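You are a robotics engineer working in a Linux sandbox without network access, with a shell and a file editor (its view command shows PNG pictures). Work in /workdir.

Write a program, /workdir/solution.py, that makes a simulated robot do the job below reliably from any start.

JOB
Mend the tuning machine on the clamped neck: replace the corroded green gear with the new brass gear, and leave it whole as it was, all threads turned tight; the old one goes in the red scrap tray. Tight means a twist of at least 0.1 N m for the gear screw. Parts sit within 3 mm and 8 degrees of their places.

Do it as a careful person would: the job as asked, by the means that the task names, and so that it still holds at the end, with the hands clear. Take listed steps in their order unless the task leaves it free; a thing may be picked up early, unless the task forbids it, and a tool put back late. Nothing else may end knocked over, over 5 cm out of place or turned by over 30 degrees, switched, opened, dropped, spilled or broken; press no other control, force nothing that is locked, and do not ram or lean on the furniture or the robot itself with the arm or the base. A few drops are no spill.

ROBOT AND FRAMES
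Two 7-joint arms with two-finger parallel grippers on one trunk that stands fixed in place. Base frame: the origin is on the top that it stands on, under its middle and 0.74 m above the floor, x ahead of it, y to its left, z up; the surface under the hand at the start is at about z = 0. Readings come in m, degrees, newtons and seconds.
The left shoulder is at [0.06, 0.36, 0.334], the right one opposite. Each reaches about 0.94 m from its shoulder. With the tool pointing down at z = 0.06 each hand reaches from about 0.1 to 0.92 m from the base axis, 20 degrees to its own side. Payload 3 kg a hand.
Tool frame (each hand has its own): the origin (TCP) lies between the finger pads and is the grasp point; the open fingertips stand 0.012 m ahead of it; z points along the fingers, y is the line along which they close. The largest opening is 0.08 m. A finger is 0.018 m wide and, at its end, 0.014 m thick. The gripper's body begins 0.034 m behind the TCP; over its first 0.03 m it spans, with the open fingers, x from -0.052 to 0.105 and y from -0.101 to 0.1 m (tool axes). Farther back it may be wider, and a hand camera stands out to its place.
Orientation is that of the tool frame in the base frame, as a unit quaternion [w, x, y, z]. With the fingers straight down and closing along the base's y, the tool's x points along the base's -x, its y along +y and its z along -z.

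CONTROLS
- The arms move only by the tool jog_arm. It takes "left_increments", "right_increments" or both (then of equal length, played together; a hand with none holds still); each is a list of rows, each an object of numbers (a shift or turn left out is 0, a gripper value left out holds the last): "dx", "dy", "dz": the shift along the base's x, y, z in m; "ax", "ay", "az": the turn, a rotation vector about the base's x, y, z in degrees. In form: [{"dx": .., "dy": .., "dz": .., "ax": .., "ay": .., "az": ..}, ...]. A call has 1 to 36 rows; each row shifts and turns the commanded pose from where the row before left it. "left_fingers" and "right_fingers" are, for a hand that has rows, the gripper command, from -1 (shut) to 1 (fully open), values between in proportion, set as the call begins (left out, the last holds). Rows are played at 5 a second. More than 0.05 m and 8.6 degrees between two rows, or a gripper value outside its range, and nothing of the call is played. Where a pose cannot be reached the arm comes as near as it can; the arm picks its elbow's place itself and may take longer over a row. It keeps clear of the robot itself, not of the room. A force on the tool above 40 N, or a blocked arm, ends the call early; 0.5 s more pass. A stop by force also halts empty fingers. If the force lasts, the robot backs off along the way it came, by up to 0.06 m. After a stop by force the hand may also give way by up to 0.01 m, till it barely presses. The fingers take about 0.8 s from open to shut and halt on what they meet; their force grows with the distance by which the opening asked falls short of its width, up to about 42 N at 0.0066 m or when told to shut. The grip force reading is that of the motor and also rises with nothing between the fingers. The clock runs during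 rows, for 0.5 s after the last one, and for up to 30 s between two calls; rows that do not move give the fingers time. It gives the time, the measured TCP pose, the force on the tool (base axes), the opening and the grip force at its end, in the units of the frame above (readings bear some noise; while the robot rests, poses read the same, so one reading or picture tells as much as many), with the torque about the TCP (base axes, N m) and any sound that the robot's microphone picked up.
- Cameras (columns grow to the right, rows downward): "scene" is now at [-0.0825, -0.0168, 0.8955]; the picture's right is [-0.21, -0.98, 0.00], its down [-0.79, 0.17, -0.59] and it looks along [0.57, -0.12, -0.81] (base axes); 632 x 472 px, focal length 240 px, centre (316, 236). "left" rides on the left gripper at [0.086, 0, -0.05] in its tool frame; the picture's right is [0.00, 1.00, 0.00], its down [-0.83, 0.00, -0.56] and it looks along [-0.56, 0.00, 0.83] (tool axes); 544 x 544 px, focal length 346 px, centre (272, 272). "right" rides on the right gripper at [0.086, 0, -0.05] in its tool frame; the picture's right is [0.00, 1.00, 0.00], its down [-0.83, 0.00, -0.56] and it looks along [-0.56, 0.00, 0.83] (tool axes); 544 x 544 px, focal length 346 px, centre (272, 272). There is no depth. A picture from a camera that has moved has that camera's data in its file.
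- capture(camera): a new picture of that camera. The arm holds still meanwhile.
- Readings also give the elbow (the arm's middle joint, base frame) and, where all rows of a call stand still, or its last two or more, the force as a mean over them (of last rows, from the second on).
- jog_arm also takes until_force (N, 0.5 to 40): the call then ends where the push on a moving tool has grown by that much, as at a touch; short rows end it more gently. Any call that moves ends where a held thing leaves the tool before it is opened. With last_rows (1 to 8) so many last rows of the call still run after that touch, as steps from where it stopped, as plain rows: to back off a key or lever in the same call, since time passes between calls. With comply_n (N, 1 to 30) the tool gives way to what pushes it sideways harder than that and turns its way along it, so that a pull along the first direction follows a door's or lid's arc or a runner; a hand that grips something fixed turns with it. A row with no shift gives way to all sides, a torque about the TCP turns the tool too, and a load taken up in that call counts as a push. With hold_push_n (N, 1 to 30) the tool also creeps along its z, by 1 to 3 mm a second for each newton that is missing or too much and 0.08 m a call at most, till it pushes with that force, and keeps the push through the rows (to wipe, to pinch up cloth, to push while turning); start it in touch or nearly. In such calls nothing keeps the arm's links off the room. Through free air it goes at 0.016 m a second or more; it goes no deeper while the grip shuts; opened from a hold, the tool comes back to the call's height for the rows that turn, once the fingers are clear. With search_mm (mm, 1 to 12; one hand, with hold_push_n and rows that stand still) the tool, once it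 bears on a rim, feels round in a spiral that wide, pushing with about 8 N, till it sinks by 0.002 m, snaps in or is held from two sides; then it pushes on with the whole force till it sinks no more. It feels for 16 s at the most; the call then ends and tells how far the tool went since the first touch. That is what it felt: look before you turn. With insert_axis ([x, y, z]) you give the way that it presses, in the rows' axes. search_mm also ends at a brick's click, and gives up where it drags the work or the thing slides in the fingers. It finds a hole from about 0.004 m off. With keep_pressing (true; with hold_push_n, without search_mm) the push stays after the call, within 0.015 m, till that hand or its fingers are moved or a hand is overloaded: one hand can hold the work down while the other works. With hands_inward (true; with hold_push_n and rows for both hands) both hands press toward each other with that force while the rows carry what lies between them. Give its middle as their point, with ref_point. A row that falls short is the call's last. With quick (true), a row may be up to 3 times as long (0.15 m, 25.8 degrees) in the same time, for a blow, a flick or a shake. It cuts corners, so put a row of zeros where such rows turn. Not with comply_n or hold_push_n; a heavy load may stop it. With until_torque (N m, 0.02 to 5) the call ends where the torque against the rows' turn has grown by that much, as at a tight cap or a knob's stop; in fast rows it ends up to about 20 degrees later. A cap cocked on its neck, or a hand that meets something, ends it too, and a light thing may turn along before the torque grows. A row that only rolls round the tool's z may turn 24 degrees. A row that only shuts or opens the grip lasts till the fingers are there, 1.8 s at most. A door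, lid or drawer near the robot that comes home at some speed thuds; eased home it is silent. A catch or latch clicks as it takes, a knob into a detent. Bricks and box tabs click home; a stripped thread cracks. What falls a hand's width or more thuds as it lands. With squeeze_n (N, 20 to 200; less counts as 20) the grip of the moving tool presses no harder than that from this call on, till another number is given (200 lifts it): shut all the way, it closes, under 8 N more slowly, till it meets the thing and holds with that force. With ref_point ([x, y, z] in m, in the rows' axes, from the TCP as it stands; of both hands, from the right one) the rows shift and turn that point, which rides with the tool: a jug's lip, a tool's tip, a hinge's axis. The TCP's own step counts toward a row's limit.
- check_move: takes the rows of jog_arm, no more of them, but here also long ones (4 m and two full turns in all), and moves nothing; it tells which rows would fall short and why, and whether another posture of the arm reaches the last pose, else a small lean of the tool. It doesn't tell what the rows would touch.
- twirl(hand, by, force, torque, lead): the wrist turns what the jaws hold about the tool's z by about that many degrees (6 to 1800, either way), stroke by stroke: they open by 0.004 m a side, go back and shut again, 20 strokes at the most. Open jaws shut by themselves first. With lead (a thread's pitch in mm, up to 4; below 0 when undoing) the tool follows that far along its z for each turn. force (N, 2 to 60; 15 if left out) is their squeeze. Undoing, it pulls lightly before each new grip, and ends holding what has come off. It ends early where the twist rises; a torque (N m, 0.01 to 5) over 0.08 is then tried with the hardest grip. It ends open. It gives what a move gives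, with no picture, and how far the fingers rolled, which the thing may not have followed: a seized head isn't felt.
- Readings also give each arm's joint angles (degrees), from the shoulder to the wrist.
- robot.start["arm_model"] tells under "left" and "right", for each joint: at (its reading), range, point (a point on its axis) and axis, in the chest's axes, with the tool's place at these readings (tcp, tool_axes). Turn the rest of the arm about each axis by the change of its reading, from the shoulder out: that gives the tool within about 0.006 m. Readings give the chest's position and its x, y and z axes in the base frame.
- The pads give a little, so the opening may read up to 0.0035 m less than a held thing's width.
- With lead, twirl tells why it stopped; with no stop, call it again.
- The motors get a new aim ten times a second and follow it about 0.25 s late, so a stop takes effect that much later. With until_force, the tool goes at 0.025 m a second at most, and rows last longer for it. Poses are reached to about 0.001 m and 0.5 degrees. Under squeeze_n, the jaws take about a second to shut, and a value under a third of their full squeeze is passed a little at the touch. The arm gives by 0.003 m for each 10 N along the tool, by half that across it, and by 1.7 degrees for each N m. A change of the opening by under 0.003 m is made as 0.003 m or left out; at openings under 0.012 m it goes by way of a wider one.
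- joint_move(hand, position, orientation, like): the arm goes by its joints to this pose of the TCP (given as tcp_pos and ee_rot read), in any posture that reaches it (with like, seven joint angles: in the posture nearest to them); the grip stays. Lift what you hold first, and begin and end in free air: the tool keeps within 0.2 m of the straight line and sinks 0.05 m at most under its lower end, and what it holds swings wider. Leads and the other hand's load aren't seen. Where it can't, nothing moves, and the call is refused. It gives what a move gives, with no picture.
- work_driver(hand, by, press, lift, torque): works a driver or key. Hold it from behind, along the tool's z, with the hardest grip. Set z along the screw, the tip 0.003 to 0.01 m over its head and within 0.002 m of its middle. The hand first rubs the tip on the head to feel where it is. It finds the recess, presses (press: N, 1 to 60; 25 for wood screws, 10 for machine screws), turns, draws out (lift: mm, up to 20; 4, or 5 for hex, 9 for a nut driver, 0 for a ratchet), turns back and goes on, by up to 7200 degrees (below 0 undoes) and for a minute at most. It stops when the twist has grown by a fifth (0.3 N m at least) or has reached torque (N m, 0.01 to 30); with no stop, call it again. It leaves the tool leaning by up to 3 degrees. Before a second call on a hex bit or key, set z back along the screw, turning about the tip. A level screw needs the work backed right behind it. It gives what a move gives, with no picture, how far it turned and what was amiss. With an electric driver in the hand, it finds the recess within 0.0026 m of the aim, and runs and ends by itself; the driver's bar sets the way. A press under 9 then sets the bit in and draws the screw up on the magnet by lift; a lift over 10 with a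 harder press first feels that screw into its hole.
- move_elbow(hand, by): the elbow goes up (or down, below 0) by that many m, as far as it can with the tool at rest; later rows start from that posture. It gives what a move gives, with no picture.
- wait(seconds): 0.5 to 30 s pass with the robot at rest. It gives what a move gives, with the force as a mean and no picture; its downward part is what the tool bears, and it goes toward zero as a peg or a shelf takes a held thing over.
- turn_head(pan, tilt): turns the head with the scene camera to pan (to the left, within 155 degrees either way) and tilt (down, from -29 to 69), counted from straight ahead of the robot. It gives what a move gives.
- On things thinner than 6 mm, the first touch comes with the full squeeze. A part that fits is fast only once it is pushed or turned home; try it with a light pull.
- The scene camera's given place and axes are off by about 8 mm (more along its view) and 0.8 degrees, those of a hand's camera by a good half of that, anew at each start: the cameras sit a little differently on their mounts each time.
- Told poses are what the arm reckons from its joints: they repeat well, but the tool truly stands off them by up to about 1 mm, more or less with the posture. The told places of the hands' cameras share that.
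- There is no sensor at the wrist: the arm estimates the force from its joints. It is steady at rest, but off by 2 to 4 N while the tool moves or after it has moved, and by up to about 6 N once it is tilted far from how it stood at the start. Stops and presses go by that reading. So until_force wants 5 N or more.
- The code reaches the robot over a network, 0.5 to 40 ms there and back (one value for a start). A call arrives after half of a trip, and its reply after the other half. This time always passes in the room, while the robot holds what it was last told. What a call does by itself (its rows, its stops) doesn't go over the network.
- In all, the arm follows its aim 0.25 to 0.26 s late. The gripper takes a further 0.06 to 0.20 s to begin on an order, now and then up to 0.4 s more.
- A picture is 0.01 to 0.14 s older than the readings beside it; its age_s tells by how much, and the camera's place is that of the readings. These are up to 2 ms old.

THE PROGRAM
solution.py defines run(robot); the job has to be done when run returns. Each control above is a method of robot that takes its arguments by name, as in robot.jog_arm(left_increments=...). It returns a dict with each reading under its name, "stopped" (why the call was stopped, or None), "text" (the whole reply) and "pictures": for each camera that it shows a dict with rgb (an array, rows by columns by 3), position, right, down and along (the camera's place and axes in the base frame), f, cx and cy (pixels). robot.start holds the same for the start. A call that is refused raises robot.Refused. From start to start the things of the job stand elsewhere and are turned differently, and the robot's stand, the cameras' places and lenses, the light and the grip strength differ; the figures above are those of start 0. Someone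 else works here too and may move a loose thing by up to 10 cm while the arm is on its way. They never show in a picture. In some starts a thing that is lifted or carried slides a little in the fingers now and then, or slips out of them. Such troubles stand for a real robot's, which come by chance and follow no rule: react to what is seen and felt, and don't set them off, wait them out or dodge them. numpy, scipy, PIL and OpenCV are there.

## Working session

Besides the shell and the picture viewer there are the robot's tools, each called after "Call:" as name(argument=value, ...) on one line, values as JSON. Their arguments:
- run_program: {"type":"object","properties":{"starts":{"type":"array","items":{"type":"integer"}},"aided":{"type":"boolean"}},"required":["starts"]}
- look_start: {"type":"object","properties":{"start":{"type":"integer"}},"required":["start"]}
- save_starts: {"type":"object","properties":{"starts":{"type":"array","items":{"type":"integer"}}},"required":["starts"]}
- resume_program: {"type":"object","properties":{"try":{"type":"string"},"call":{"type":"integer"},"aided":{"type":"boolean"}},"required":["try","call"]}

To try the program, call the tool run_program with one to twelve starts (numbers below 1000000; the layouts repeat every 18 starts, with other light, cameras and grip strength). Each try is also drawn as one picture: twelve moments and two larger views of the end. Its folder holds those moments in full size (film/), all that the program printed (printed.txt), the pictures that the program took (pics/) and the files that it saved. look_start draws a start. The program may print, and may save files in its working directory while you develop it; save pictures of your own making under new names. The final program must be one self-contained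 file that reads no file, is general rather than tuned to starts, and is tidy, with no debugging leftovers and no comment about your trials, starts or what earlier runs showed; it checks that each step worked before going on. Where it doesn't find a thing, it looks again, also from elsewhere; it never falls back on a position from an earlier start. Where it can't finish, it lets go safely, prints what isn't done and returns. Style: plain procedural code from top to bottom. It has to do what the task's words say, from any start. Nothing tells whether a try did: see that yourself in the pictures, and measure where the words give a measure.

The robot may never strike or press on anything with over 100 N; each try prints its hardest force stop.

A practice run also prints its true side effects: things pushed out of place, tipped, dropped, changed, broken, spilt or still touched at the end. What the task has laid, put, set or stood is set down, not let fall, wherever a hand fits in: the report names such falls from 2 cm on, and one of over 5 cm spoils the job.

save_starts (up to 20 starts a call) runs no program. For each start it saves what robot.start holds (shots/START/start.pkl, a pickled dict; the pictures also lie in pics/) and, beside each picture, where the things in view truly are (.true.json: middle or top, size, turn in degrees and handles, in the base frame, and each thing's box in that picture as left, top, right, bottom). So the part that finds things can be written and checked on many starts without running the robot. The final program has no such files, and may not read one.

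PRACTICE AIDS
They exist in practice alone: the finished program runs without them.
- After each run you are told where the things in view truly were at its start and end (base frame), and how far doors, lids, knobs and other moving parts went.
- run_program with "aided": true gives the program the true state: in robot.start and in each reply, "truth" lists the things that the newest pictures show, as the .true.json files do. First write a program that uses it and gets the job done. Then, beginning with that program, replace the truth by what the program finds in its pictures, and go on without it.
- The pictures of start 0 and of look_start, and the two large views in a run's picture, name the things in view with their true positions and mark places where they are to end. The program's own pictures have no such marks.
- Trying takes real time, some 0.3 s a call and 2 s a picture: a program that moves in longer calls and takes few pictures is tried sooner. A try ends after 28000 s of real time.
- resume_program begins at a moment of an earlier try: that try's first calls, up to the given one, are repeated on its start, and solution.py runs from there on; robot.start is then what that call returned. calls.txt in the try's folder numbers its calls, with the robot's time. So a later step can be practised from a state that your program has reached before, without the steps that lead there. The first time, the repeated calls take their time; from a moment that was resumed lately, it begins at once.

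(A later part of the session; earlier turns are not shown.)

```bash
cd /workdir && cat src/h_carry.py src/i_screw.py src/z_run.py; cat dev/build.sh dev/wrap.py dev/full.py dev/L dev/off.py
```

```text
# ---------------------------------------------------------- picking and placing
# A plan is the hand's pose at the part, the place from which it comes in, and the jaws' opening.

def plan_hand(robot, name, bottom, yaws, tilts):
    """A plan for jaws round a part that rests on the place bottom, with the first of the tilts that fits; or None."""
    radius, thick = SIZES[name]
    floor = bottom[2] + 0.001
    for tilt in tilts:
        rise = thick / 6 + FINGERTIP * np.cos(np.radians(tilt)) + FINGER_HALF_WIDTH * abs(np.sin(np.radians(tilt)))
        options = []
        for yaw in yaws:
            for gap in (2 * radius + 0.009, 2 * radius + 0.004):
                pose = (bottom + rise * UP, yaw, tilt)
                room = clearance(pose, gap, floor)
                if room >= 0:
                    options.append((min(room, 0.008) + 0.1 * gap - 1e-5 * abs(yaw - 70), pose, gap))
        for _, pose, gap in sorted(options, key=lambda option: -option[0])[:6]:
            hover = way_in(pose, gap, floor)
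            if hover is not None and in_reach(robot, pose):
                return pose, hover, gap
    return None


def yaws_from(yaw, period):
    return np.arange(YAW_RANGE[0] + (yaw - YAW_RANGE[0]) % period, YAW_RANGE[1], period)


def plan_grasp(robot, name, pose, square=False):
    """A plan to grip a part by its rim; with square, upright and along the sides of a gear's hole."""
    radius, thick = SIZES[name]
    ROOM["obstacles"].pop(name, None)
    bottom = pose[0] - thick / 2 * UP
    bottom[2] = max(bottom[2], 0)
    if square:
        return plan_hand(robot, name, bottom, yaws_from(heading(pose[1]), 90), (0,))
    if lean(pose[1]) > 10:  # only its level diameter offers upright faces
        level = np.degrees(np.arctan2(pose[1][1, 2], pose[1][0, 2]))
        yaws = np.concatenate([yaws_from(level + aside, 180) for aside in (0, -15, 15)])
        return plan_hand(robot, name, bottom, yaws, TILTS) or plan_hand(robot, name, bottom, yaws_from(0, 10), TILTS)
    return plan_hand(robot, name, bottom, yaws_from(ROOM["heading"], 10), TILTS)


def holding(name):
    return 2 * SIZES[name][0] - 0.006 < HAND["gap"] < 2 * SIZES[name][0] + 0.002


def take_hold(robot, name, part, plan):
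    """Come in, make sure that the part still lies there, and shut the jaws on it."""
    (place, yaw, tilt), hover, gap = plan
    grip(robot, gap)
    if not travel(robot, (hover, yaw, tilt)):
        return False
    view = take_view(robot)
    seen, score = fit_part(name, [view], part, (0.003, 0.003, 0), (0, 0, 0 if name == "washer" else 6))
    if score < LEAST_SCORE[name]:
        return False
    way = place - hover
    slide(robot, seen[0] + place - part[0] - way - tool_place(view))
    goal = HAND["place"] + way
    if not slide(robot, way, 0.003, until_force=TOUCH):
        if np.linalg.norm(HAND["place"] - goal) > 0.003:
            slide(robot, -way)
            return False
        slide(robot, 0.001 * UP)
    grip(robot, 0)
    if not holding(name):
        grip(robot, gap)
        slide(robot, -way)
    return holding(name)


def still_holding(name):
    """Whether the part is in the jaws; if it has left them, it is to be sought under the hand."""
    if not holding(name):
        ROOM["places"][name] = at_height(HAND["place"], 0.03)
    return holding(name)


def pick_up(robot, name, part, plan):
    if plan is None:
        raise Unfinished(f"the hand cannot get at the {name}")
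    if not take_hold(robot, name, part, plan):
        return False
    HAND["square yaw"] = HAND["yaw"] + ROOM["heading"] - heading(part[1])
    slide(robot, plan[1] - plan[0][0], 0.004, until_force=12)
    return still_holding(name)


def let_go(robot, gap, way):
    grip(robot, gap)
    slide(robot, way, 0.012)


def set_down(robot, name, bottoms, yaws, tilts):
    """Set the held part down by touch on the first of these places where the hand fits in."""
    plan = next(filter(None, (plan_hand(robot, name, bottom, yaws, (tilt,))
                              for tilt in tilts for bottom in bottoms)), None)
    if plan is None:
        raise Unfinished(f"there is no room to set the {name} down")
    (place, yaw, tilt), hover, gap = plan
    if travel(robot, (hover, yaw, tilt)) and move(robot, (place + 0.008 * UP, yaw, tilt), 0.004, until_force=TOUCH):
        slide(robot, -0.014 * UP, 0.001, until_force=TOUCH)
    if not still_holding(name):
        return False
    if HAND["place"][2] > place[2] + 0.012:
        raise Unfinished(f"the {name} does not reach its resting place")
    let_go(robot, gap, hover - HAND["place"])
    keep_part(name, (place - 0.01 * UP, np.eye(3)))
    return True


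def held_pose(name, view):
    """The pose of the part in the jaws, with its x along the hand's, and the fit's score."""
    thick = SIZES[name][1]
    expected = (tool_place(view) + (FINGERTIP - thick / 3) * view["tool"][:, 2], view["tool"] @ np.diag([-1.0, 1, -1]))
    return fit_part(name, [view], expected, (0.006, 0.001, 0.005), (2, 16, 0 if name == "washer" else 16))


def line_up(robot, name, height):
    """Bring the held part's middle to this height over the post, upright and square; True if it is there."""
    for _ in range(7):
        view = take_view(robot)
        if not still_holding(name):
            return False
        (place, axes), score = held_pose(name, view)
        miss = post_seen(view) + height * UP - place
        twist = 0 if name == "washer" else wrapped(ROOM["heading"] - heading(axes), 90)
        slant = np.degrees(np.arcsin(axes[2, 0]))
        slant = slant if abs(slant) > 3 else 0
        if score < LEAST_SCORE[name] or abs(HAND["yaw"] + twist - ROOM["heading"] - 90) > 13:
            return False
        if np.linalg.norm(miss[:2]) < 0.0003 and abs(miss[2]) < 0.001 and abs(twist) < 1.5 and not slant:
            return True
        yaw, tilt = HAND["yaw"] + twist, HAND["tilt"] + slant
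        swing = (hand_axes(yaw, tilt) @ view["tool"].T - np.eye(3)) @ (place - tool_place(view))
        move(robot, (HAND["place"] + miss - swing, yaw, tilt), 0.005, until_force=10)
    return np.linalg.norm(miss) < 0.0015


def put_on_post(robot, name, seat):
    """Lower the held part over the post till its underside rests at the height seat; True if it got there."""
    radius, thick = SIZES[name]
    drop = 0.012
    over = (ROOM["origin"] + (seat + FINGERTIP + drop + 0.012) * UP, ROOM["heading"] + 90, 0)
    if not travel(robot, over):
        return still_holding(name) and False
    for _ in range(3):
        if not line_up(robot, name, seat + thick / 2 + drop):
            return False
        start = HAND["place"]
        slide(robot, -(drop + 0.004) * UP, 0.001, until_force=TOUCH)
        if holding(name) and start[2] - HAND["place"][2] < drop - 0.002:
            jog(robot, [row()] * 3, hold_push_n=9, search_mm=2)
        if not still_holding(name):
            return False
        if start[2] - HAND["place"][2] > drop - 0.002:
            let_go(robot, 2 * radius + 0.004, 0.03 * UP)
            ROOM["places"][name] = ROOM["origin"] + (seat + thick / 2) * UP
            return True
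        slide(robot, (start[2] - HAND["place"][2]) * UP, 0.004)
    return False


# -------------------------------------------------------------- turning the screw

def centre_over_post(robot, yaw):
    """Stand the hand's axis on the screw's, just above the head."""
    if not travel(robot, (ROOM["origin"] + (HEAD_TOP + FINGERTIP + 0.022) * UP, yaw, 0)):
        raise Unfinished("the way to the screw is blocked")
    slide(robot, -0.012 * UP)
    for _ in range(5):
        view = take_view(robot)
        miss = at_height(post_seen(view) - tool_place(view), 0)
        if np.linalg.norm(miss) < 0.0003:
            break
        slide(robot, miss)


def feel_head(robot):
    """The height of the screw's head, by a touch with the shut jaws."""
    grip(robot, 0)
    centre_over_post(robot, np.mean(YAW_RANGE))
    if slide(robot, -0.014 * UP, 0.0006, until_force=5):
        raise Unfinished("there is no screw on the post")
    note(robot.wait(seconds=0.5))
    height = HAND["place"][2] - FINGERTIP
    slide(robot, 0.01 * UP)
    return height


def roll(robot, yaw, pace=23):
    """Turn the hand about its own axis to this yaw, by at most pace degrees a row."""
    count = 1 + int(abs(yaw - HAND["yaw"]) / pace)
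    return jog(robot, [row(turn=(yaw - HAND["yaw"]) / count * HAND["axes"][:, 2] * -1)] * count)


def jaws_round_head(robot):
    grip(robot, SCREW_OPENING)
    centre_over_post(robot, np.mean(YAW_RANGE))
    slide(robot, (WASHER_TOP + 0.001 + FINGERTIP - HAND["place"][2]) * UP, 0.002, until_force=TOUCH)
    if HAND["stopped"]:
        slide(robot, 0.001 * UP)


def stroke(robot, tighten, pace=23):
    """Turn the screw by its head through the wrist's whole range; the twist that the hand bears at the end."""
    start, end = YAW_RANGE[::-1] if tighten else YAW_RANGE
    follow = (-0.0005 if tighten else 0.0005) * UP
    roll(robot, start)
    grip(robot, 0)
    if not 2 * HEAD_RADIUS - 0.004 < HAND["gap"] < 2 * HEAD_RADIUS + 0.001:
        grip(robot, SCREW_OPENING)
        raise Unfinished("the jaws do not hold the screw's head")
    slide(robot, follow)
    roll(robot, end, pace)
    twist = HAND["twist"]
    grip(robot, SCREW_OPENING)
    twist -= HAND["twist"]
    slide(robot, -follow)
    return twist


def turn_screw(robot, strokes, tighten, pace=23):
    jaws_round_head(robot)
    twists = [stroke(robot, tighten, pace) for _ in range(strokes)]
    roll(robot, np.mean(YAW_RANGE))
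    slide(robot, 0.025 * UP)
    return twists


# ---------------------------------------------------------------- the job's steps

def on_post(name, pose, seat):
    return (flat_distance(pose[0], ROOM["origin"]) < 0.002 and lean(pose[1]) < 6
            and abs(pose[0][2] - SIZES[name][1] / 2 - seat) < 0.002)


def look_things_over(robot):
    """Nothing is taken apart before the tray and the new gear have been seen."""
    keep_part("old gear", (ROOM["origin"] + (GEAR_TOP - GEAR_THICK / 2) * UP, np.eye(3)))
    keep_part("washer", (ROOM["origin"] + (WASHER_TOP - WASHER_THICK / 2) * UP, np.eye(3)))
    ROOM["table view"] = find_tray(robot)
    locate(robot, "new gear")


def undo_screw(robot):
    ROOM["offset"] = ROOM["offset"] - np.clip(feel_head(robot) - HEAD_TOP, -0.003, 0.003) * UP
    strokes = 1 + THREAD_DEGREES // np.ptp(YAW_RANGE)
    for _ in range(3):
        turn_screw(robot, strokes, False)
        if feel_head(robot) > HEAD_TOP + 0.003:
            return
        strokes = 3
    raise Unfinished("the screw does not come up")


def lay_aside(robot, name):
    """Set the held part down on the open table; a gear with its hole square to the post."""
    yaws = yaws_from(0, 15) if name == "washer" else yaws_from(HAND["square yaw"], 90)
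    return set_down(robot, name, free_spots(ROOM["table view"]), yaws, (HAND["tilt"],))


def take_off_screw(robot):
    """The washer is lifted with the loose screw hanging in it, and the two are stood on the table."""
    for _ in range(ATTEMPTS):
        pose, views = locate(robot, "washer")
        if pose[0][2] < 0.03:
            return
        plan = plan_grasp(robot, "washer", pose)
        if not pick_up(robot, "washer", pose, plan):
            continue
        if HAND["stopped"]:  # the thread still holds the screw
            move(robot, plan[0], 0.002, until_force=TOUCH)
            let_go(robot, plan[2], 0.03 * UP)
            turn_screw(robot, 2, False)
        else:
            lay_aside(robot, "washer")
    raise Unfinished("the screw and its washer do not come off")


def scrap_old_gear(robot):
    placed = False
    for _ in range(ATTEMPTS):
        find_tray(robot)
        pose, _ = locate(robot, "old gear")
        if placed and depth_in_tray(pose[0]) > 0.01 and pose[0][2] < TRAY_FLOOR + GEAR_THICK:
            return
        placed = False
        if pick_up(robot, "old gear", pose, plan_grasp(robot, "old gear", pose)):
            spots = level_grid(ROOM["tray"][0] + TRAY_FLOOR * UP, 0.04, 0.008).reshape(-1, 3)
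            spots = sorted(spots[depth_in_tray(spots) > GEAR_RADIUS + 0.006], key=lambda spot: -depth_in_tray(spot))
            placed = set_down(robot, "old gear", spots, yaws_from(0, 15), [HAND["tilt"] + tilt for tilt in (0, -12, 15, 30)])
    raise Unfinished("the old gear does not get into the tray")


def fit_new_gear(robot):
    for _ in range(ATTEMPTS):
        pose, _ = locate(robot, "new gear")
        if on_post("new gear", pose, PLATE_TOP):
            return
        plan = plan_grasp(robot, "new gear", pose, square=True) if lean(pose[1]) < 10 else None
        if pick_up(robot, "new gear", pose, plan or plan_grasp(robot, "new gear", pose)):
            if not (plan and put_on_post(robot, "new gear", PLATE_TOP)) and holding("new gear"):
                lay_aside(robot, "new gear")
    raise Unfinished("the new gear does not go on its post")


def put_back_screw(robot):
    for _ in range(ATTEMPTS):
        pose, views = locate(robot, "washer")
        if on_post("washer", pose, GEAR_TOP):
            return
        plan = plan_grasp(robot, "washer", pose)
        if pick_up(robot, "washer", pose, plan):
            if not (plan[0][2] == 0 and put_on_post(robot, "washer", GEAR_TOP)) and holding("washer"):
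                lay_aside(robot, "washer")
    raise Unfinished("the screw and its washer do not go back")


def tighten_screw(robot):
    strokes = 1 + THREAD_DEGREES // np.ptp(YAW_RANGE)
    for _ in range(3):
        turn_screw(robot, strokes, True)
        if feel_head(robot) < HEAD_TOP + 0.0008:
            turn_screw(robot, 4, True, pace=5)
            return
    raise Unfinished("the screw does not go home")


def withdraw(robot):
    """Put down whatever is still held, and lift the open hand clear."""
    travel(robot, (at_height(HAND["place"], SAFE_HEIGHT), HAND["yaw"], HAND["tilt"]))
    grip(robot, WIDE_OPEN)


def run(robot):
    ROOM.update(mount=np.zeros(7), white=np.ones(3), offset=NONE, obstacles={}, places={})
    note(robot.start)
    steps = [("find the machine", survey), ("find the tray and the new gear", look_things_over),
             ("undo the screw", undo_screw), ("take off the screw and washer", take_off_screw),
             ("put the old gear in the tray", scrap_old_gear), ("fit the new gear", fit_new_gear),
             ("put back the washer and screw", put_back_screw), ("tighten the screw", tighten_screw)]
    for number, (_, step) in enumerate(steps):
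        try:
            step(robot)
        except (Unfinished, robot.Refused) as trouble:
            print(f"Stopped, since {trouble}. Not done: " + ", ".join(words for words, _ in steps[number:]) + ".")
            break
    else:
        print("The new gear is on, its screw is tight and the old gear lies in the tray.")
    withdraw(robot)
#!/bin/bash
# build.sh            -> final program ; build.sh dev/x.py -> sources + wrapper + x
cd /workdir
if [ -z "$1" ]; then cat src/*.py > solution.py; else cat src/*.py dev/wrap.py "$@" > solution.py; fi
python -c "import ast;ast.parse(open('/workdir/solution.py').read())" && wc -l solution.py

# ---- development wrapper
import pickle, builtins, time, traceback
np.set_printoptions(precision=4, suppress=True, linewidth=200)
_LOG = open('log.txt', 'w'); _D = {'n': 0, 'depth': 0, 'truth': {}, 'clock': 0, 'calls': 0}
def log(*a):
    builtins.print('%4d %6.1f' % (_D['calls'], _D['clock']), '  ' * _D['depth'], *a, file=_LOG); _LOG.flush()
def mm(p):
    p = np.asarray(p, float)
    return '(' + ' '.join('%.1f' % x for x in (p - ROOM.get('origin', 0)) * 1e3) + ')'
def fmt(x):
    if isinstance(x, np.ndarray):
        if x.shape == (3,): return mm(x)
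        if x.shape == (3, 3): return 'h%.1f l%.1f' % (heading(x), lean(x))
        return 'arr%s' % (x.shape,)
    if isinstance(x, (tuple, list)): return '[' + ', '.join(fmt(y) for y in x[:6]) + ']'
    if isinstance(x, dict): return 'v%s' % x.get('n', '?')
    if isinstance(x, (float, np.floating)): return '%.4g' % x
    if isinstance(x, (str, bool, int, type(None), np.bool_, np.integer)): return str(x)
    return ''
class Spy:
    def __init__(self, robot): self._r = robot; self.start = robot.start; self.Refused = robot.Refused
    def __getattr__(self, name):
        f = getattr(self._r, name)
        def call(**k):
            r = f(**k); _D['calls'] += 1
            _D['clock'] = r.get('clock', _D['clock']); _D['last'] = r
            for t in r.get('truth') or []: _D['truth'][t['name']] = t
            if r.get('stopped'): log('STOP', r['stopped'][:150], mm(np.array(r['right_tcp_pos']) + ROOM['offset']), r['right_force'], r['right_finger_gap'])
            if name == 'capture':
                _D['n'] += 1
                pickle.dump(dict(pic=r['pictures'][k['camera']], pose=(HAND['place'] - ROOM['offset'], HAND['axes']), gap=HAND['gap'], truth=r.get('truth')), open('v%03d.pkl' % _D['n'], 'wb'))
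            return r
        return call
def trace(name, enter=False):
    f = globals().get(name)
    if f is None: return
    def g(*a, **k):
        args = ' '.join(fmt(x) for x in a)
        if enter: log('>', name, args)
        _D['depth'] += 1
        try: r = f(*a, **k)
        finally: _D['depth'] -= 1
        log('<' if enter else '=', name, '' if enter else args, '->', fmt(r))
        return r
    globals()[name] = g
_make_view = make_view
def make_view(p):
    v = _make_view(p); v['n'] = _D['n']; return v
def save_room(name='room'): pickle.dump(ROOM, open(name + '.pkl', 'wb'))
def tell(*names):
    for n, t in _D['truth'].items():
        if any(x in n for x in names): log('   TRUE', n, mm(t['centre']), t['yaw'], t['tilt'])
for _n in ('survey look_things_over undo_screw take_off_screw scrap_old_gear fit_new_gear put_back_screw tighten_screw locate pick_up set_down put_on_post line_up turn_screw find_tray').split(): trace(_n, True)
for _n in ('calibrate stands_on_post part_in_views plan_grasp take_hold held_pose post_seen feel_head fit_part screw_in_views').split(): trace(_n)
def after(name, *names):
    f = globals()[name]
    def g(*a, **k):
        r = f(*a, **k); tell(*names); save_room(); return r
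    globals()[name] = g
def _locate(robot, name, f=locate):
    r = f(robot, name); tell(*{'washer': ('washer', 'gear screw'), 'old gear': ('corroded',), 'new gear': ('brass',)}[name]); save_room(); return r
locate = _locate
after('turn_screw', 'gear screw'); after('line_up', 'gear')
def _move(robot, pose, *a, f=move, **k):
    r = f(robot, pose, *a, **k)
    if not r and not HAND['stopped']: log('SHORT', fmt(pose), fmt(hand_pose()))
    return r
move = _move
def run(robot, f=run):
    f(Spy(robot)); log('END')
#!/bin/bash
# L run [extra grep -v pattern]
grep -v -E "fit_part|post_seen|part_in_views|take_hold|> locate|find_tray|> pick_up${2:+|$2}" /workdir/runs/$1/log.txt | sed 's/(right hand): //; s/the force on the tool changed by as much as was asked.*as far along as/TOUCH/; s/stopped in //; s/; the commanded pose is now the measured one//; s/   */  /g' | cut -c1-170
import sys,glob,pickle,json,time,os
sys.path.insert(0,'/workdir/dev')
from mos import load, mosaic
import numpy as np
np.set_printoptions(precision=4, suppress=True, linewidth=170)
for _f in sorted(glob.glob('/workdir/src/*.py')): exec(compile(open(_f).read(),_f,'exec'))
def reset(): ROOM.clear(); ROOM.update(mount=np.zeros(7),white=np.ones(3,np.float32),offset=np.zeros(3),obstacles={},places={},droop=0.0009)
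reset()
def V(f):
    d=pickle.load(open(f,'rb')); HAND.update(gap=d.get('gap') or 0.08,place=np.array(d['pose'][0])+ROOM['offset']); v=make_view(d['pic']); v['truth']=d.get('truth'); return v
def R(run,name='room'):
    reset(); ROOM.update(pickle.load(open(f'/workdir/runs/{run}/{name}.pkl','rb')))
def W(run,k): return V(f'/workdir/runs/{run}/v{k:03d}.pkl')
def T(v,name):
    for t in v['truth'] or []:
        if name in t['name']: return t
STARTS=(0,3,6,8,9,11,12,13,15,16,2,10)
def overlay(v,items,centre,half=50,zoom=4,gain=1.3):
    q=np.round(project(v,centre)).astype(int); pad=np.pad(np.clip(v['rgb']*gain,0,255).astype(np.uint8),((300,300),(300,300),(0,0)))
    q=np.clip(q,-200,700)
    im=cv2.resize(pad[300+q[1]-half:300+q[1]+half,300+q[0]-half:300+q[0]+half],None,fx=zoom,fy=zoom,interpolation=cv2.INTER_CUBIC)
    for (shape,pose),col in zip(items,[(255,0,0),(0,255,255),(255,0,255),(0,0,255)]):
        P=pose[0]+shape[:,:3]@pose[1].T; s=camera(v)[0]-P; a=(s*(shape[:,6:9]@pose[1].T)).sum(1)>0; b=(s*(shape[:,9:12]@pose[1].T)).sum(1)>0
        for p in project(v,P[np.where(shape[:,12]>0,a!=b,a|b)]): cv2.circle(im,tuple(np.round((p-q+half+0.5)*zoom-0.5).astype(int).tolist()),1,col,-1)
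    return im
```

```bash
cd /workdir && ls runs | tail -30; ls runs/019_start0 | head -30; ls runs/019_start0 | wc -l; cat dev/e12.py | head -80; df -h . | tail -1
```

```text
015_start3
015_start4
015_start5
015_start7
015_start8
016_start10
016_start17
016_start20
017_start0
017_start10
017_start11
017_start12
017_start13
017_start15
017_start16
017_start2
017_start3
017_start6
017_start8
017_start9
018_start0
018_start1
018_start13
018_start14
018_start17
018_start5
018_start6
018_start9
019_start0
019_start1
calls.txt
film
film.png
log.txt
pics
printed.txt
room.pkl
solution.py
v001.pkl
v002.pkl
v003.pkl
v004.pkl
v005.pkl
v006.pkl
v007.pkl
v008.pkl
v009.pkl
v010.pkl
v011.pkl
v012.pkl
v013.pkl
v014.pkl
v015.pkl
v016.pkl
v017.pkl
v018.pkl
v019.pkl
v020.pkl
v021.pkl
v022.pkl
89
def C(n): return np.array(truth(n)['centre'])
def run(robot):
    note(robot.start); park_left(robot); snap(robot,h='scene')
    G=np.array([0.6287,-0.1055,0]); D=np.array([0.294,-0.196,0]); out=[]
    p=pose()[0]; move(robot,[p[0],p[1]+0.1,0.35],0); move(robot,D+[0,0,0.22],0,gap=0.06)
    for k in range(3):
        move(robot,D+[0,0,0.14],0,gap=0.06); fine(robot,D+[0,0,0.138],0); grip(robot,0,n=6)
        try:
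            move(robot,D+[0,0,0.24],0,step=0.025); break
        except RuntimeError: grip(robot,0.06); move(robot,D+[0,0,0.22],0)
    move(robot,G+[0,0,0.24],0); move(robot,G+[0,0,0.218],90); snap(robot,'t0'); tell('screw')
    print('rest',[note(robot.wait(seconds=0.5))['right_wrist_torque'][2] for k in range(8)])
    def sweep(tag,d,n,**kw):
        for k in range(n):
            r=note(robot.jog_arm(right_increments=[row((0,0,0),(0,0,d))],**kw)); t=truth('gear screw'); v=truth('green cross screwdriver')
            out.append((tag,d,angles()[0],t and t['yaw'],v and v['yaw'],r['right_wrist_torque'][2],r['right_force'][2],r['right_tcp_pos'][2]))
    sweep('air',-3,20); sweep('air',3,20)
    e=C('green cross screwdriver')-pose()[0]; e[2]=0
    fine(robot,G+[0,0,0.218]-e,90)
    move(robot,G+[0,0,0.203]-e,90,step=0.002,until_force=8); tell('screw'); snap(robot,'t1')
    for rep in range(3):
        sweep('in',-3,22); sweep('in',3,22)
    pickle.dump(out,open('sweep.pkl','wb')); print(S['r']['right_grasp_force'])
/dev/vda        252G  2.7G   79G   4% /
```

View /workdir/start0/pics/000_left.png

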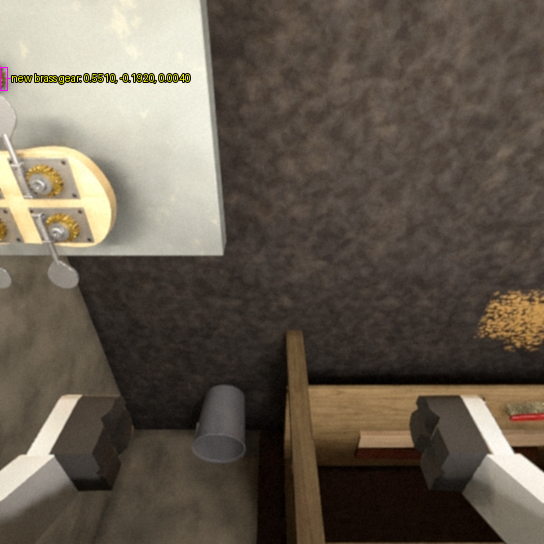

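```bash
cd /workdir && dev/L 019_start0 | head -150
```

```text
  0  0.0  > survey 
  16  17.7  = stands_on_post [v2, v3, v4] -> True
  49  53.0  = calibrate [v8, v9, v10, v11, v12, v13] -> True
  49  53.0  < survey  -> None
  49  53.0  > look_things_over 
  60  70.6  < locate  -> [[(-77.9 13.6 4.0), h-2.6 l0.0], [v17, v18]]
  60  70.6  TRUE new brass gear (-78.8 13.4 4.0) -3.0 0
  60  70.6  < look_things_over  -> None
  60  70.6  > undo_screw 
  79  91.6  STOP row 20 TOUCH  (-0.0 0.5 90.8) [-0.7, 1.1, 1.5] 0.0
  81  93.4  = feel_head  -> 0.07881
  81  93.4  > turn_screw  7 False
 135  170.9  < turn_screw  -> [-0.08, -0.01, 0.11, -0.07, 0.19, -0.17]
 135  170.9  TRUE gear screw (-0.8 0.4 75.0) 133.0 0
 154  186.7  STOP row 16 TOUCH  (-0.1 0.5 93.9) [-0.5, 1.1, 1.7] 0.0
 156  188.5  = feel_head  -> 0.0819
 156  188.5  < undo_screw  -> None
 156  188.5  > take_off_screw 
 164  196.9  < locate  -> [[(0.3 0.3 72.0), h-0.3 l0.0], [v31, v32]]
 164  196.9  TRUE thick gear washer (-0.8 0.4 72.0) 174.0 0
 164  196.9  TRUE gear screw (-0.8 0.4 75.0) 133.0 0
 165  196.9  = plan_grasp  washer [(0.3 0.3 72.0), h-0.3 l0.0] -> [[(0.3 0.3 82.7), 60.29, 0], (0.3 0.3 117.7), 0.027]
 173  211.9  < pick_up  -> True
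 173  211.9  > set_down  washer arr(42, 3) arr(16,) [0.09924]
 178  221.1  STOP row 10 TOUCH  (-129.3 -80.5 12.9) [-0.6, 0.1, 2.0] 0.0161
 180  223.3  < set_down  -> True
 188  231.1  < locate  -> [[(-129.9 -81.1 2.0), h3.8 l0.0], [v34, v35]]
 188  231.1  TRUE thick gear washer (-129.8 -80.6 2.0) 157.0 0
 188  231.1  TRUE gear screw (-130.8 -80.6 7.0) 117.0 0
 188  231.1  < take_off_screw  -> None
 188  231.1  > scrap_old_gear 
 199  243.5  < locate  -> [[(0.3 -0.3 66.0), h1.3 l0.0], [v37, v38]]
 199  243.5  TRUE corroded green gear (-0.8 0.4 66.0) -180.0 0
 200  243.5  = plan_grasp  old gear [(0.3 -0.3 66.0), h1.3 l0.0] -> [[(0.3 -0.3 75.3), 90.29, 0], (0.3 -0.3 110.3), 0.032]
 208  257.7  < pick_up  -> True
 208  257.7  > set_down  old gear [(-227.0 -2.9 4.0), (-235.0 -2.9 4.0), (-219.0 -2.9 4.0), (-243.0 -2.9 4.0), (-211.0 -2.9 4.0), (-243.0 -10.9 4.0)] arr(16,) [-0.4862, -
 213  267.2  STOP row 10 TOUCH  (-226.7 -3.1 17.9) [0.0, 0.1, 0.8] 0.0267
 215  269.4  < set_down  -> True
 226  281.3  < locate  -> [[(-226.7 -3.1 8.0), h-15.2 l0.0], [v41, v42]]
 226  281.3  TRUE corroded green gear (-226.8 -2.6 8.0) 165.0 0
 226  281.3  < scrap_old_gear  -> None
 226  281.3  > fit_new_gear 
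 233  288.8  < locate  -> [[(-78.2 13.1 4.0), h-2.5 l0.0], [v43, v44]]
 233  288.8  TRUE new brass gear (-78.8 13.4 4.0) -3.0 0
 233  288.8  = plan_grasp  new gear [(-78.2 13.1 4.0), h-2.5 l0.0] -> None
 234  288.8  = plan_grasp  new gear [(-78.2 13.1 4.0), h-2.5 l0.0] -> [[(-78.2 13.1 16.2), 180.3, 30], (-100.7 13.0 55.2), 0.037]
 244  311.8  < pick_up  -> True
 244  311.8  > set_down  new gear arr(40, 3) (1911.8 92747.0 182541.6) [30.02]
 250  320.2  STOP row 11 TOUCH  (-129.6 98.9 15.5) [0.2, 0.4, 2.1] 0.0264
 252  322.5  < set_down  -> True
 263  337.1  < locate  -> [[(-127.5 99.3 4.0), h0.1 l0.0], [v46, v47]]
 263  337.1  TRUE new brass gear (-127.8 99.4 4.0) 0.0 0
 264  337.1  = plan_grasp  new gear [(-127.5 99.3 4.0), h0.1 l0.0] -> [[(-127.5 99.3 13.3), 0.1168, 0], (-127.5 99.3 48.3), 0.037]
 272  350.6  < pick_up  -> True
 272  350.6  > put_on_post  new gear 0.062
 274  355.1  > line_up  new gear 0.078
 276  356.2  = held_pose new gear v49 -> [[(-0.3 -4.6 90.7), h92.7 l9.2], 0.2694]
 279  358.6  = held_pose new gear v50 -> [[(0.1 0.7 76.9), h70.3 l3.5], 0.2761]
 279  358.6  < line_up  -> False
 279  358.6  TRUE new brass gear (0.2 4.4 76.0) 88.0 9
 279  358.6  TRUE thick gear washer (-129.8 -80.6 2.0) 157.0 0
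 279  358.6  TRUE gear screw (-130.8 -80.6 7.0) 117.0 0
 279  358.6  TRUE corroded green gear (-226.8 -2.6 8.0) 165.0 0
 279  358.6  < put_on_post  -> False
 279  358.6  > set_down  new gear arr(40, 3) (-452.5 90382.7 180177.3) [8.676]
 285  370.9  STOP row 12 TOUCH  (-129.7 18.8 14.8) [-0.3, 0.0, 2.6] 0.0267
 287  373.2  < set_down  -> True
 295  380.0  < locate  -> [[(-131.6 19.4 4.0), h-0.1 l0.0], [v51, v52]]
 295  380.0  TRUE new brass gear (-131.8 19.4 4.0) 0.0 0
 296  380.0  = plan_grasp  new gear [(-131.6 19.4 4.0), h-0.1 l0.0] -> [[(-131.6 19.4 13.3), -0.1123, 0], (-131.6 19.4 48.3), 0.037]
 304  393.2  < pick_up  -> True
 304  393.2  > put_on_post  new gear 0.062
 307  398.8  > line_up  new gear 0.078
 309  399.8  = held_pose new gear v54 -> [[(0.3 -2.6 88.0), h91.1 l20.9], 0.3533]
 312  402.2  = held_pose new gear v55 -> [[(-0.7 -2.2 81.8), h105.4 l9.6], 0.2626]
 312  402.2  < line_up  -> False
 312  402.2  TRUE new brass gear (-0.8 2.4 79.0) 90.0 21
 312  402.2  TRUE thick gear washer (-129.8 -80.6 2.0) 157.0 0
 312  402.2  TRUE gear screw (-130.8 -80.6 7.0) 117.0 0
 312  402.2  TRUE corroded green gear (-226.8 -2.6 8.0) 165.0 0
 312  402.2  < put_on_post  -> False
 312  402.2  > set_down  new gear arr(40, 3) (-452.6 90382.6 180177.2) [20.6]
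 318  414.5  STOP row 12 TOUCH  (-129.6 19.3 16.2) [-0.3, 0.0, 1.7] 0.0267
 320  416.8  < set_down  -> True
 330  430.5  < locate  -> [[(-124.3 19.1 4.0), h0.5 l0.0], [v56, v57]]
 330  430.5  TRUE new brass gear (-124.8 19.4 4.0) -180.0 0
 331  430.5  = plan_grasp  new gear [(-124.3 19.1 4.0), h0.5 l0.0] -> [[(-124.3 19.1 13.3), 0.4826, 0], (-124.3 19.1 48.3), 0.037]
 339  444.1  < pick_up  -> True
 339  444.1  > put_on_post  new gear 0.062
 342  449.5  > line_up  new gear 0.078
 344  450.5  = held_pose new gear v59 -> [[(-0.5 -2.5 88.9), h109.9 l18.6], 0.3277]
 344  450.5  < line_up  -> False
 344  450.5  TRUE new brass gear (-0.8 0.4 90.0) -90.0 0
 344  450.5  TRUE thick gear washer (-129.8 -80.6 2.0) 157.0 0
 344  450.5  TRUE gear screw (-130.8 -80.6 7.0) 117.0 0
 344  450.5  TRUE corroded green gear (-226.8 -2.6 8.0) 165.0 0
 344  450.5  < put_on_post  -> False
 344  450.5  > set_down  new gear arr(40, 3) (-359.9 90475.3 180269.9) [0.243]
 350  462.9  STOP row 12 TOUCH  (-130.0 19.0 13.0) [-0.4, 0.8, 2.3] 0.0267
 352  465.2  < set_down  -> True
 359  471.4  < locate  -> [[(-130.3 19.4 4.0), h0.4 l0.0], [v60, v61]]
 359  471.4  TRUE new brass gear (-130.8 20.4 4.0) -180.0 0
 360  471.4  = plan_grasp  new gear [(-130.3 19.4 4.0), h0.4 l0.0] -> [[(-130.3 19.4 13.3), 0.3748, 0], (-130.3 19.4 48.3), 0.037]
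 368  484.6  < pick_up  -> True
 368  484.6  > put_on_post  new gear 0.062
 371  490.3  > line_up  new gear 0.078
 373  491.3  = held_pose new gear v63 -> [[(-0.9 3.4 86.7), h89.4 l1.2], 0.5802]
 376  493.5  = held_pose new gear v64 -> [[(0.3 -0.5 78.3), h90.0 l1.7], 0.5841]
 379  495.5  = held_pose new gear v65 -> [[(-0.6 1.4 76.1), h89.9 l2.6], 0.5528]
 382  497.5  = held_pose new gear v66 -> [[(0.1 0.0 78.1), h89.9 l2.5], 0.5203]
 385  499.5  = held_pose new gear v67 -> [[(0.1 -3.4 80.4), h90.3 l2.4], 0.5223]
 388  501.5  = held_pose new gear v68 -> [[(-0.8 -0.4 76.9), h90.5 l2.6], 0.5627]
 391  503.5  = held_pose new gear v69 -> [[(-0.9 -1.4 78.8), h92.8 l0.2], 0.6203]
 392  504.5  < line_up  -> False
 392  504.5  TRUE new brass gear (-0.8 0.4 78.0) -90.0 0
 392  504.5  TRUE thick gear washer (-129.8 -80.6 2.0) 157.0 0
 392  504.5  TRUE gear screw (-130.8 -80.6 7.0) 117.0 0
 392  504.5  TRUE corroded green gear (-226.8 -2.6 8.0) 165.0 0
 392  504.5  < put_on_post  -> False
 392  504.5  > set_down  new gear arr(40, 3) (-366.7 90468.4 180263.0) [-0.08104]
 398  516.2  STOP row 11 TOUCH  (-129.8 19.4 13.1) [-0.6, -0.8, 1.8] 0.0267
 400  518.5  < set_down  -> True
 407  524.7  < locate  -> [[(-130.1 19.8 4.0), h0.1 l0.0], [v70, v71]]
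 407  524.7  TRUE new brass gear (-130.8 20.4 4.0) 180.0 0
 408  524.7  = plan_grasp  new gear [(-130.1 19.8 4.0), h0.1 l0.0] -> [[(-130.1 19.8 13.3), 0.1174, 0], (-130.1 19.8 48.3), 0.037]
 414  534.7  STOP row 12 the force on the tool passed its limit at 40 N (the readings are from after the stop); the commanded pose is now the m (-130.0 19.2 12.6) [-0.7, 
 417  539.2  < pick_up  -> True
 417  539.2  > put_on_post  new gear 0.062
 420  544.4  > line_up  new gear 0.078
 422  545.4  = held_pose new gear v73 -> [[(-0.7 -3.1 89.5), h91.6 l22.8], 0.3735]
 425  548.0  = held_pose new gear v74 -> [[(0.8 3.1 74.5), h89.4 l23.3], 0.4899]
 428  550.6  = held_pose new gear v75 -> [[(-1.2 3.0 75.3), h88.4 l3.1], 0.5892]
 431  552.6  = held_pose new gear v76 -> [[(-0.2 -6.8 82.4), h91.1 l1.2], 0.5836]
 434  554.8  = held_pose new gear v77 -> [[(-0.3 5.2 74.3), h90.3 l2.0], 0.5828]
 437  557.0  = held_pose new gear v78 -> [[(-1.1 1.9 75.8), h90.3 l2.4], 0.5708]
 440  559.1  = held_pose new gear v79 -> [[(-0.4 -1.1 78.4), h90.0 l1.7], 0.6068]
 441  560.0  < line_up  -> True
 441  560.0  TRUE new brass gear (0.2 -3.6 82.0) -89.0 0
 441  560.0  TRUE thick gear washer (-129.8 -80.6 2.0) 157.0 0
 441  560.0  TRUE gear screw (-130.8 -80.6 7.0) 117.0 0
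 441  560.0  TRUE corroded green gear (-226.8 -2.6 8.0) 165.0 0
 442  562.8  STOP row 11 TOUCH  (-0.0 -5.3 82.9) [0.3, -0.6, 2.0] 0.0267
 443  570.0  STOP row 3 it sank and bears again, or is held from two sides (-0.3 -0.7 75.2) [0.3, 1.0, 1.7] 0.0264
 445  572.5  < put_on_post  -> True
 452  580.5  < locate  -> [[(0.5 -1.0 63.6), h1.1 l8.9], [v80, v81]]
 452  580.5  TRUE new brass gear (-0.8 0.4 66.0) -90.0 0
 452  580.5  = plan_grasp  new gear [(0.5 -1.0 63.6), h1.1 l8.9] -> None
 452  580.5  = plan_grasp  new gear [(0.5 -1.0 63.6), h1.1 l8.9] -> None
 454  586.4  END
```

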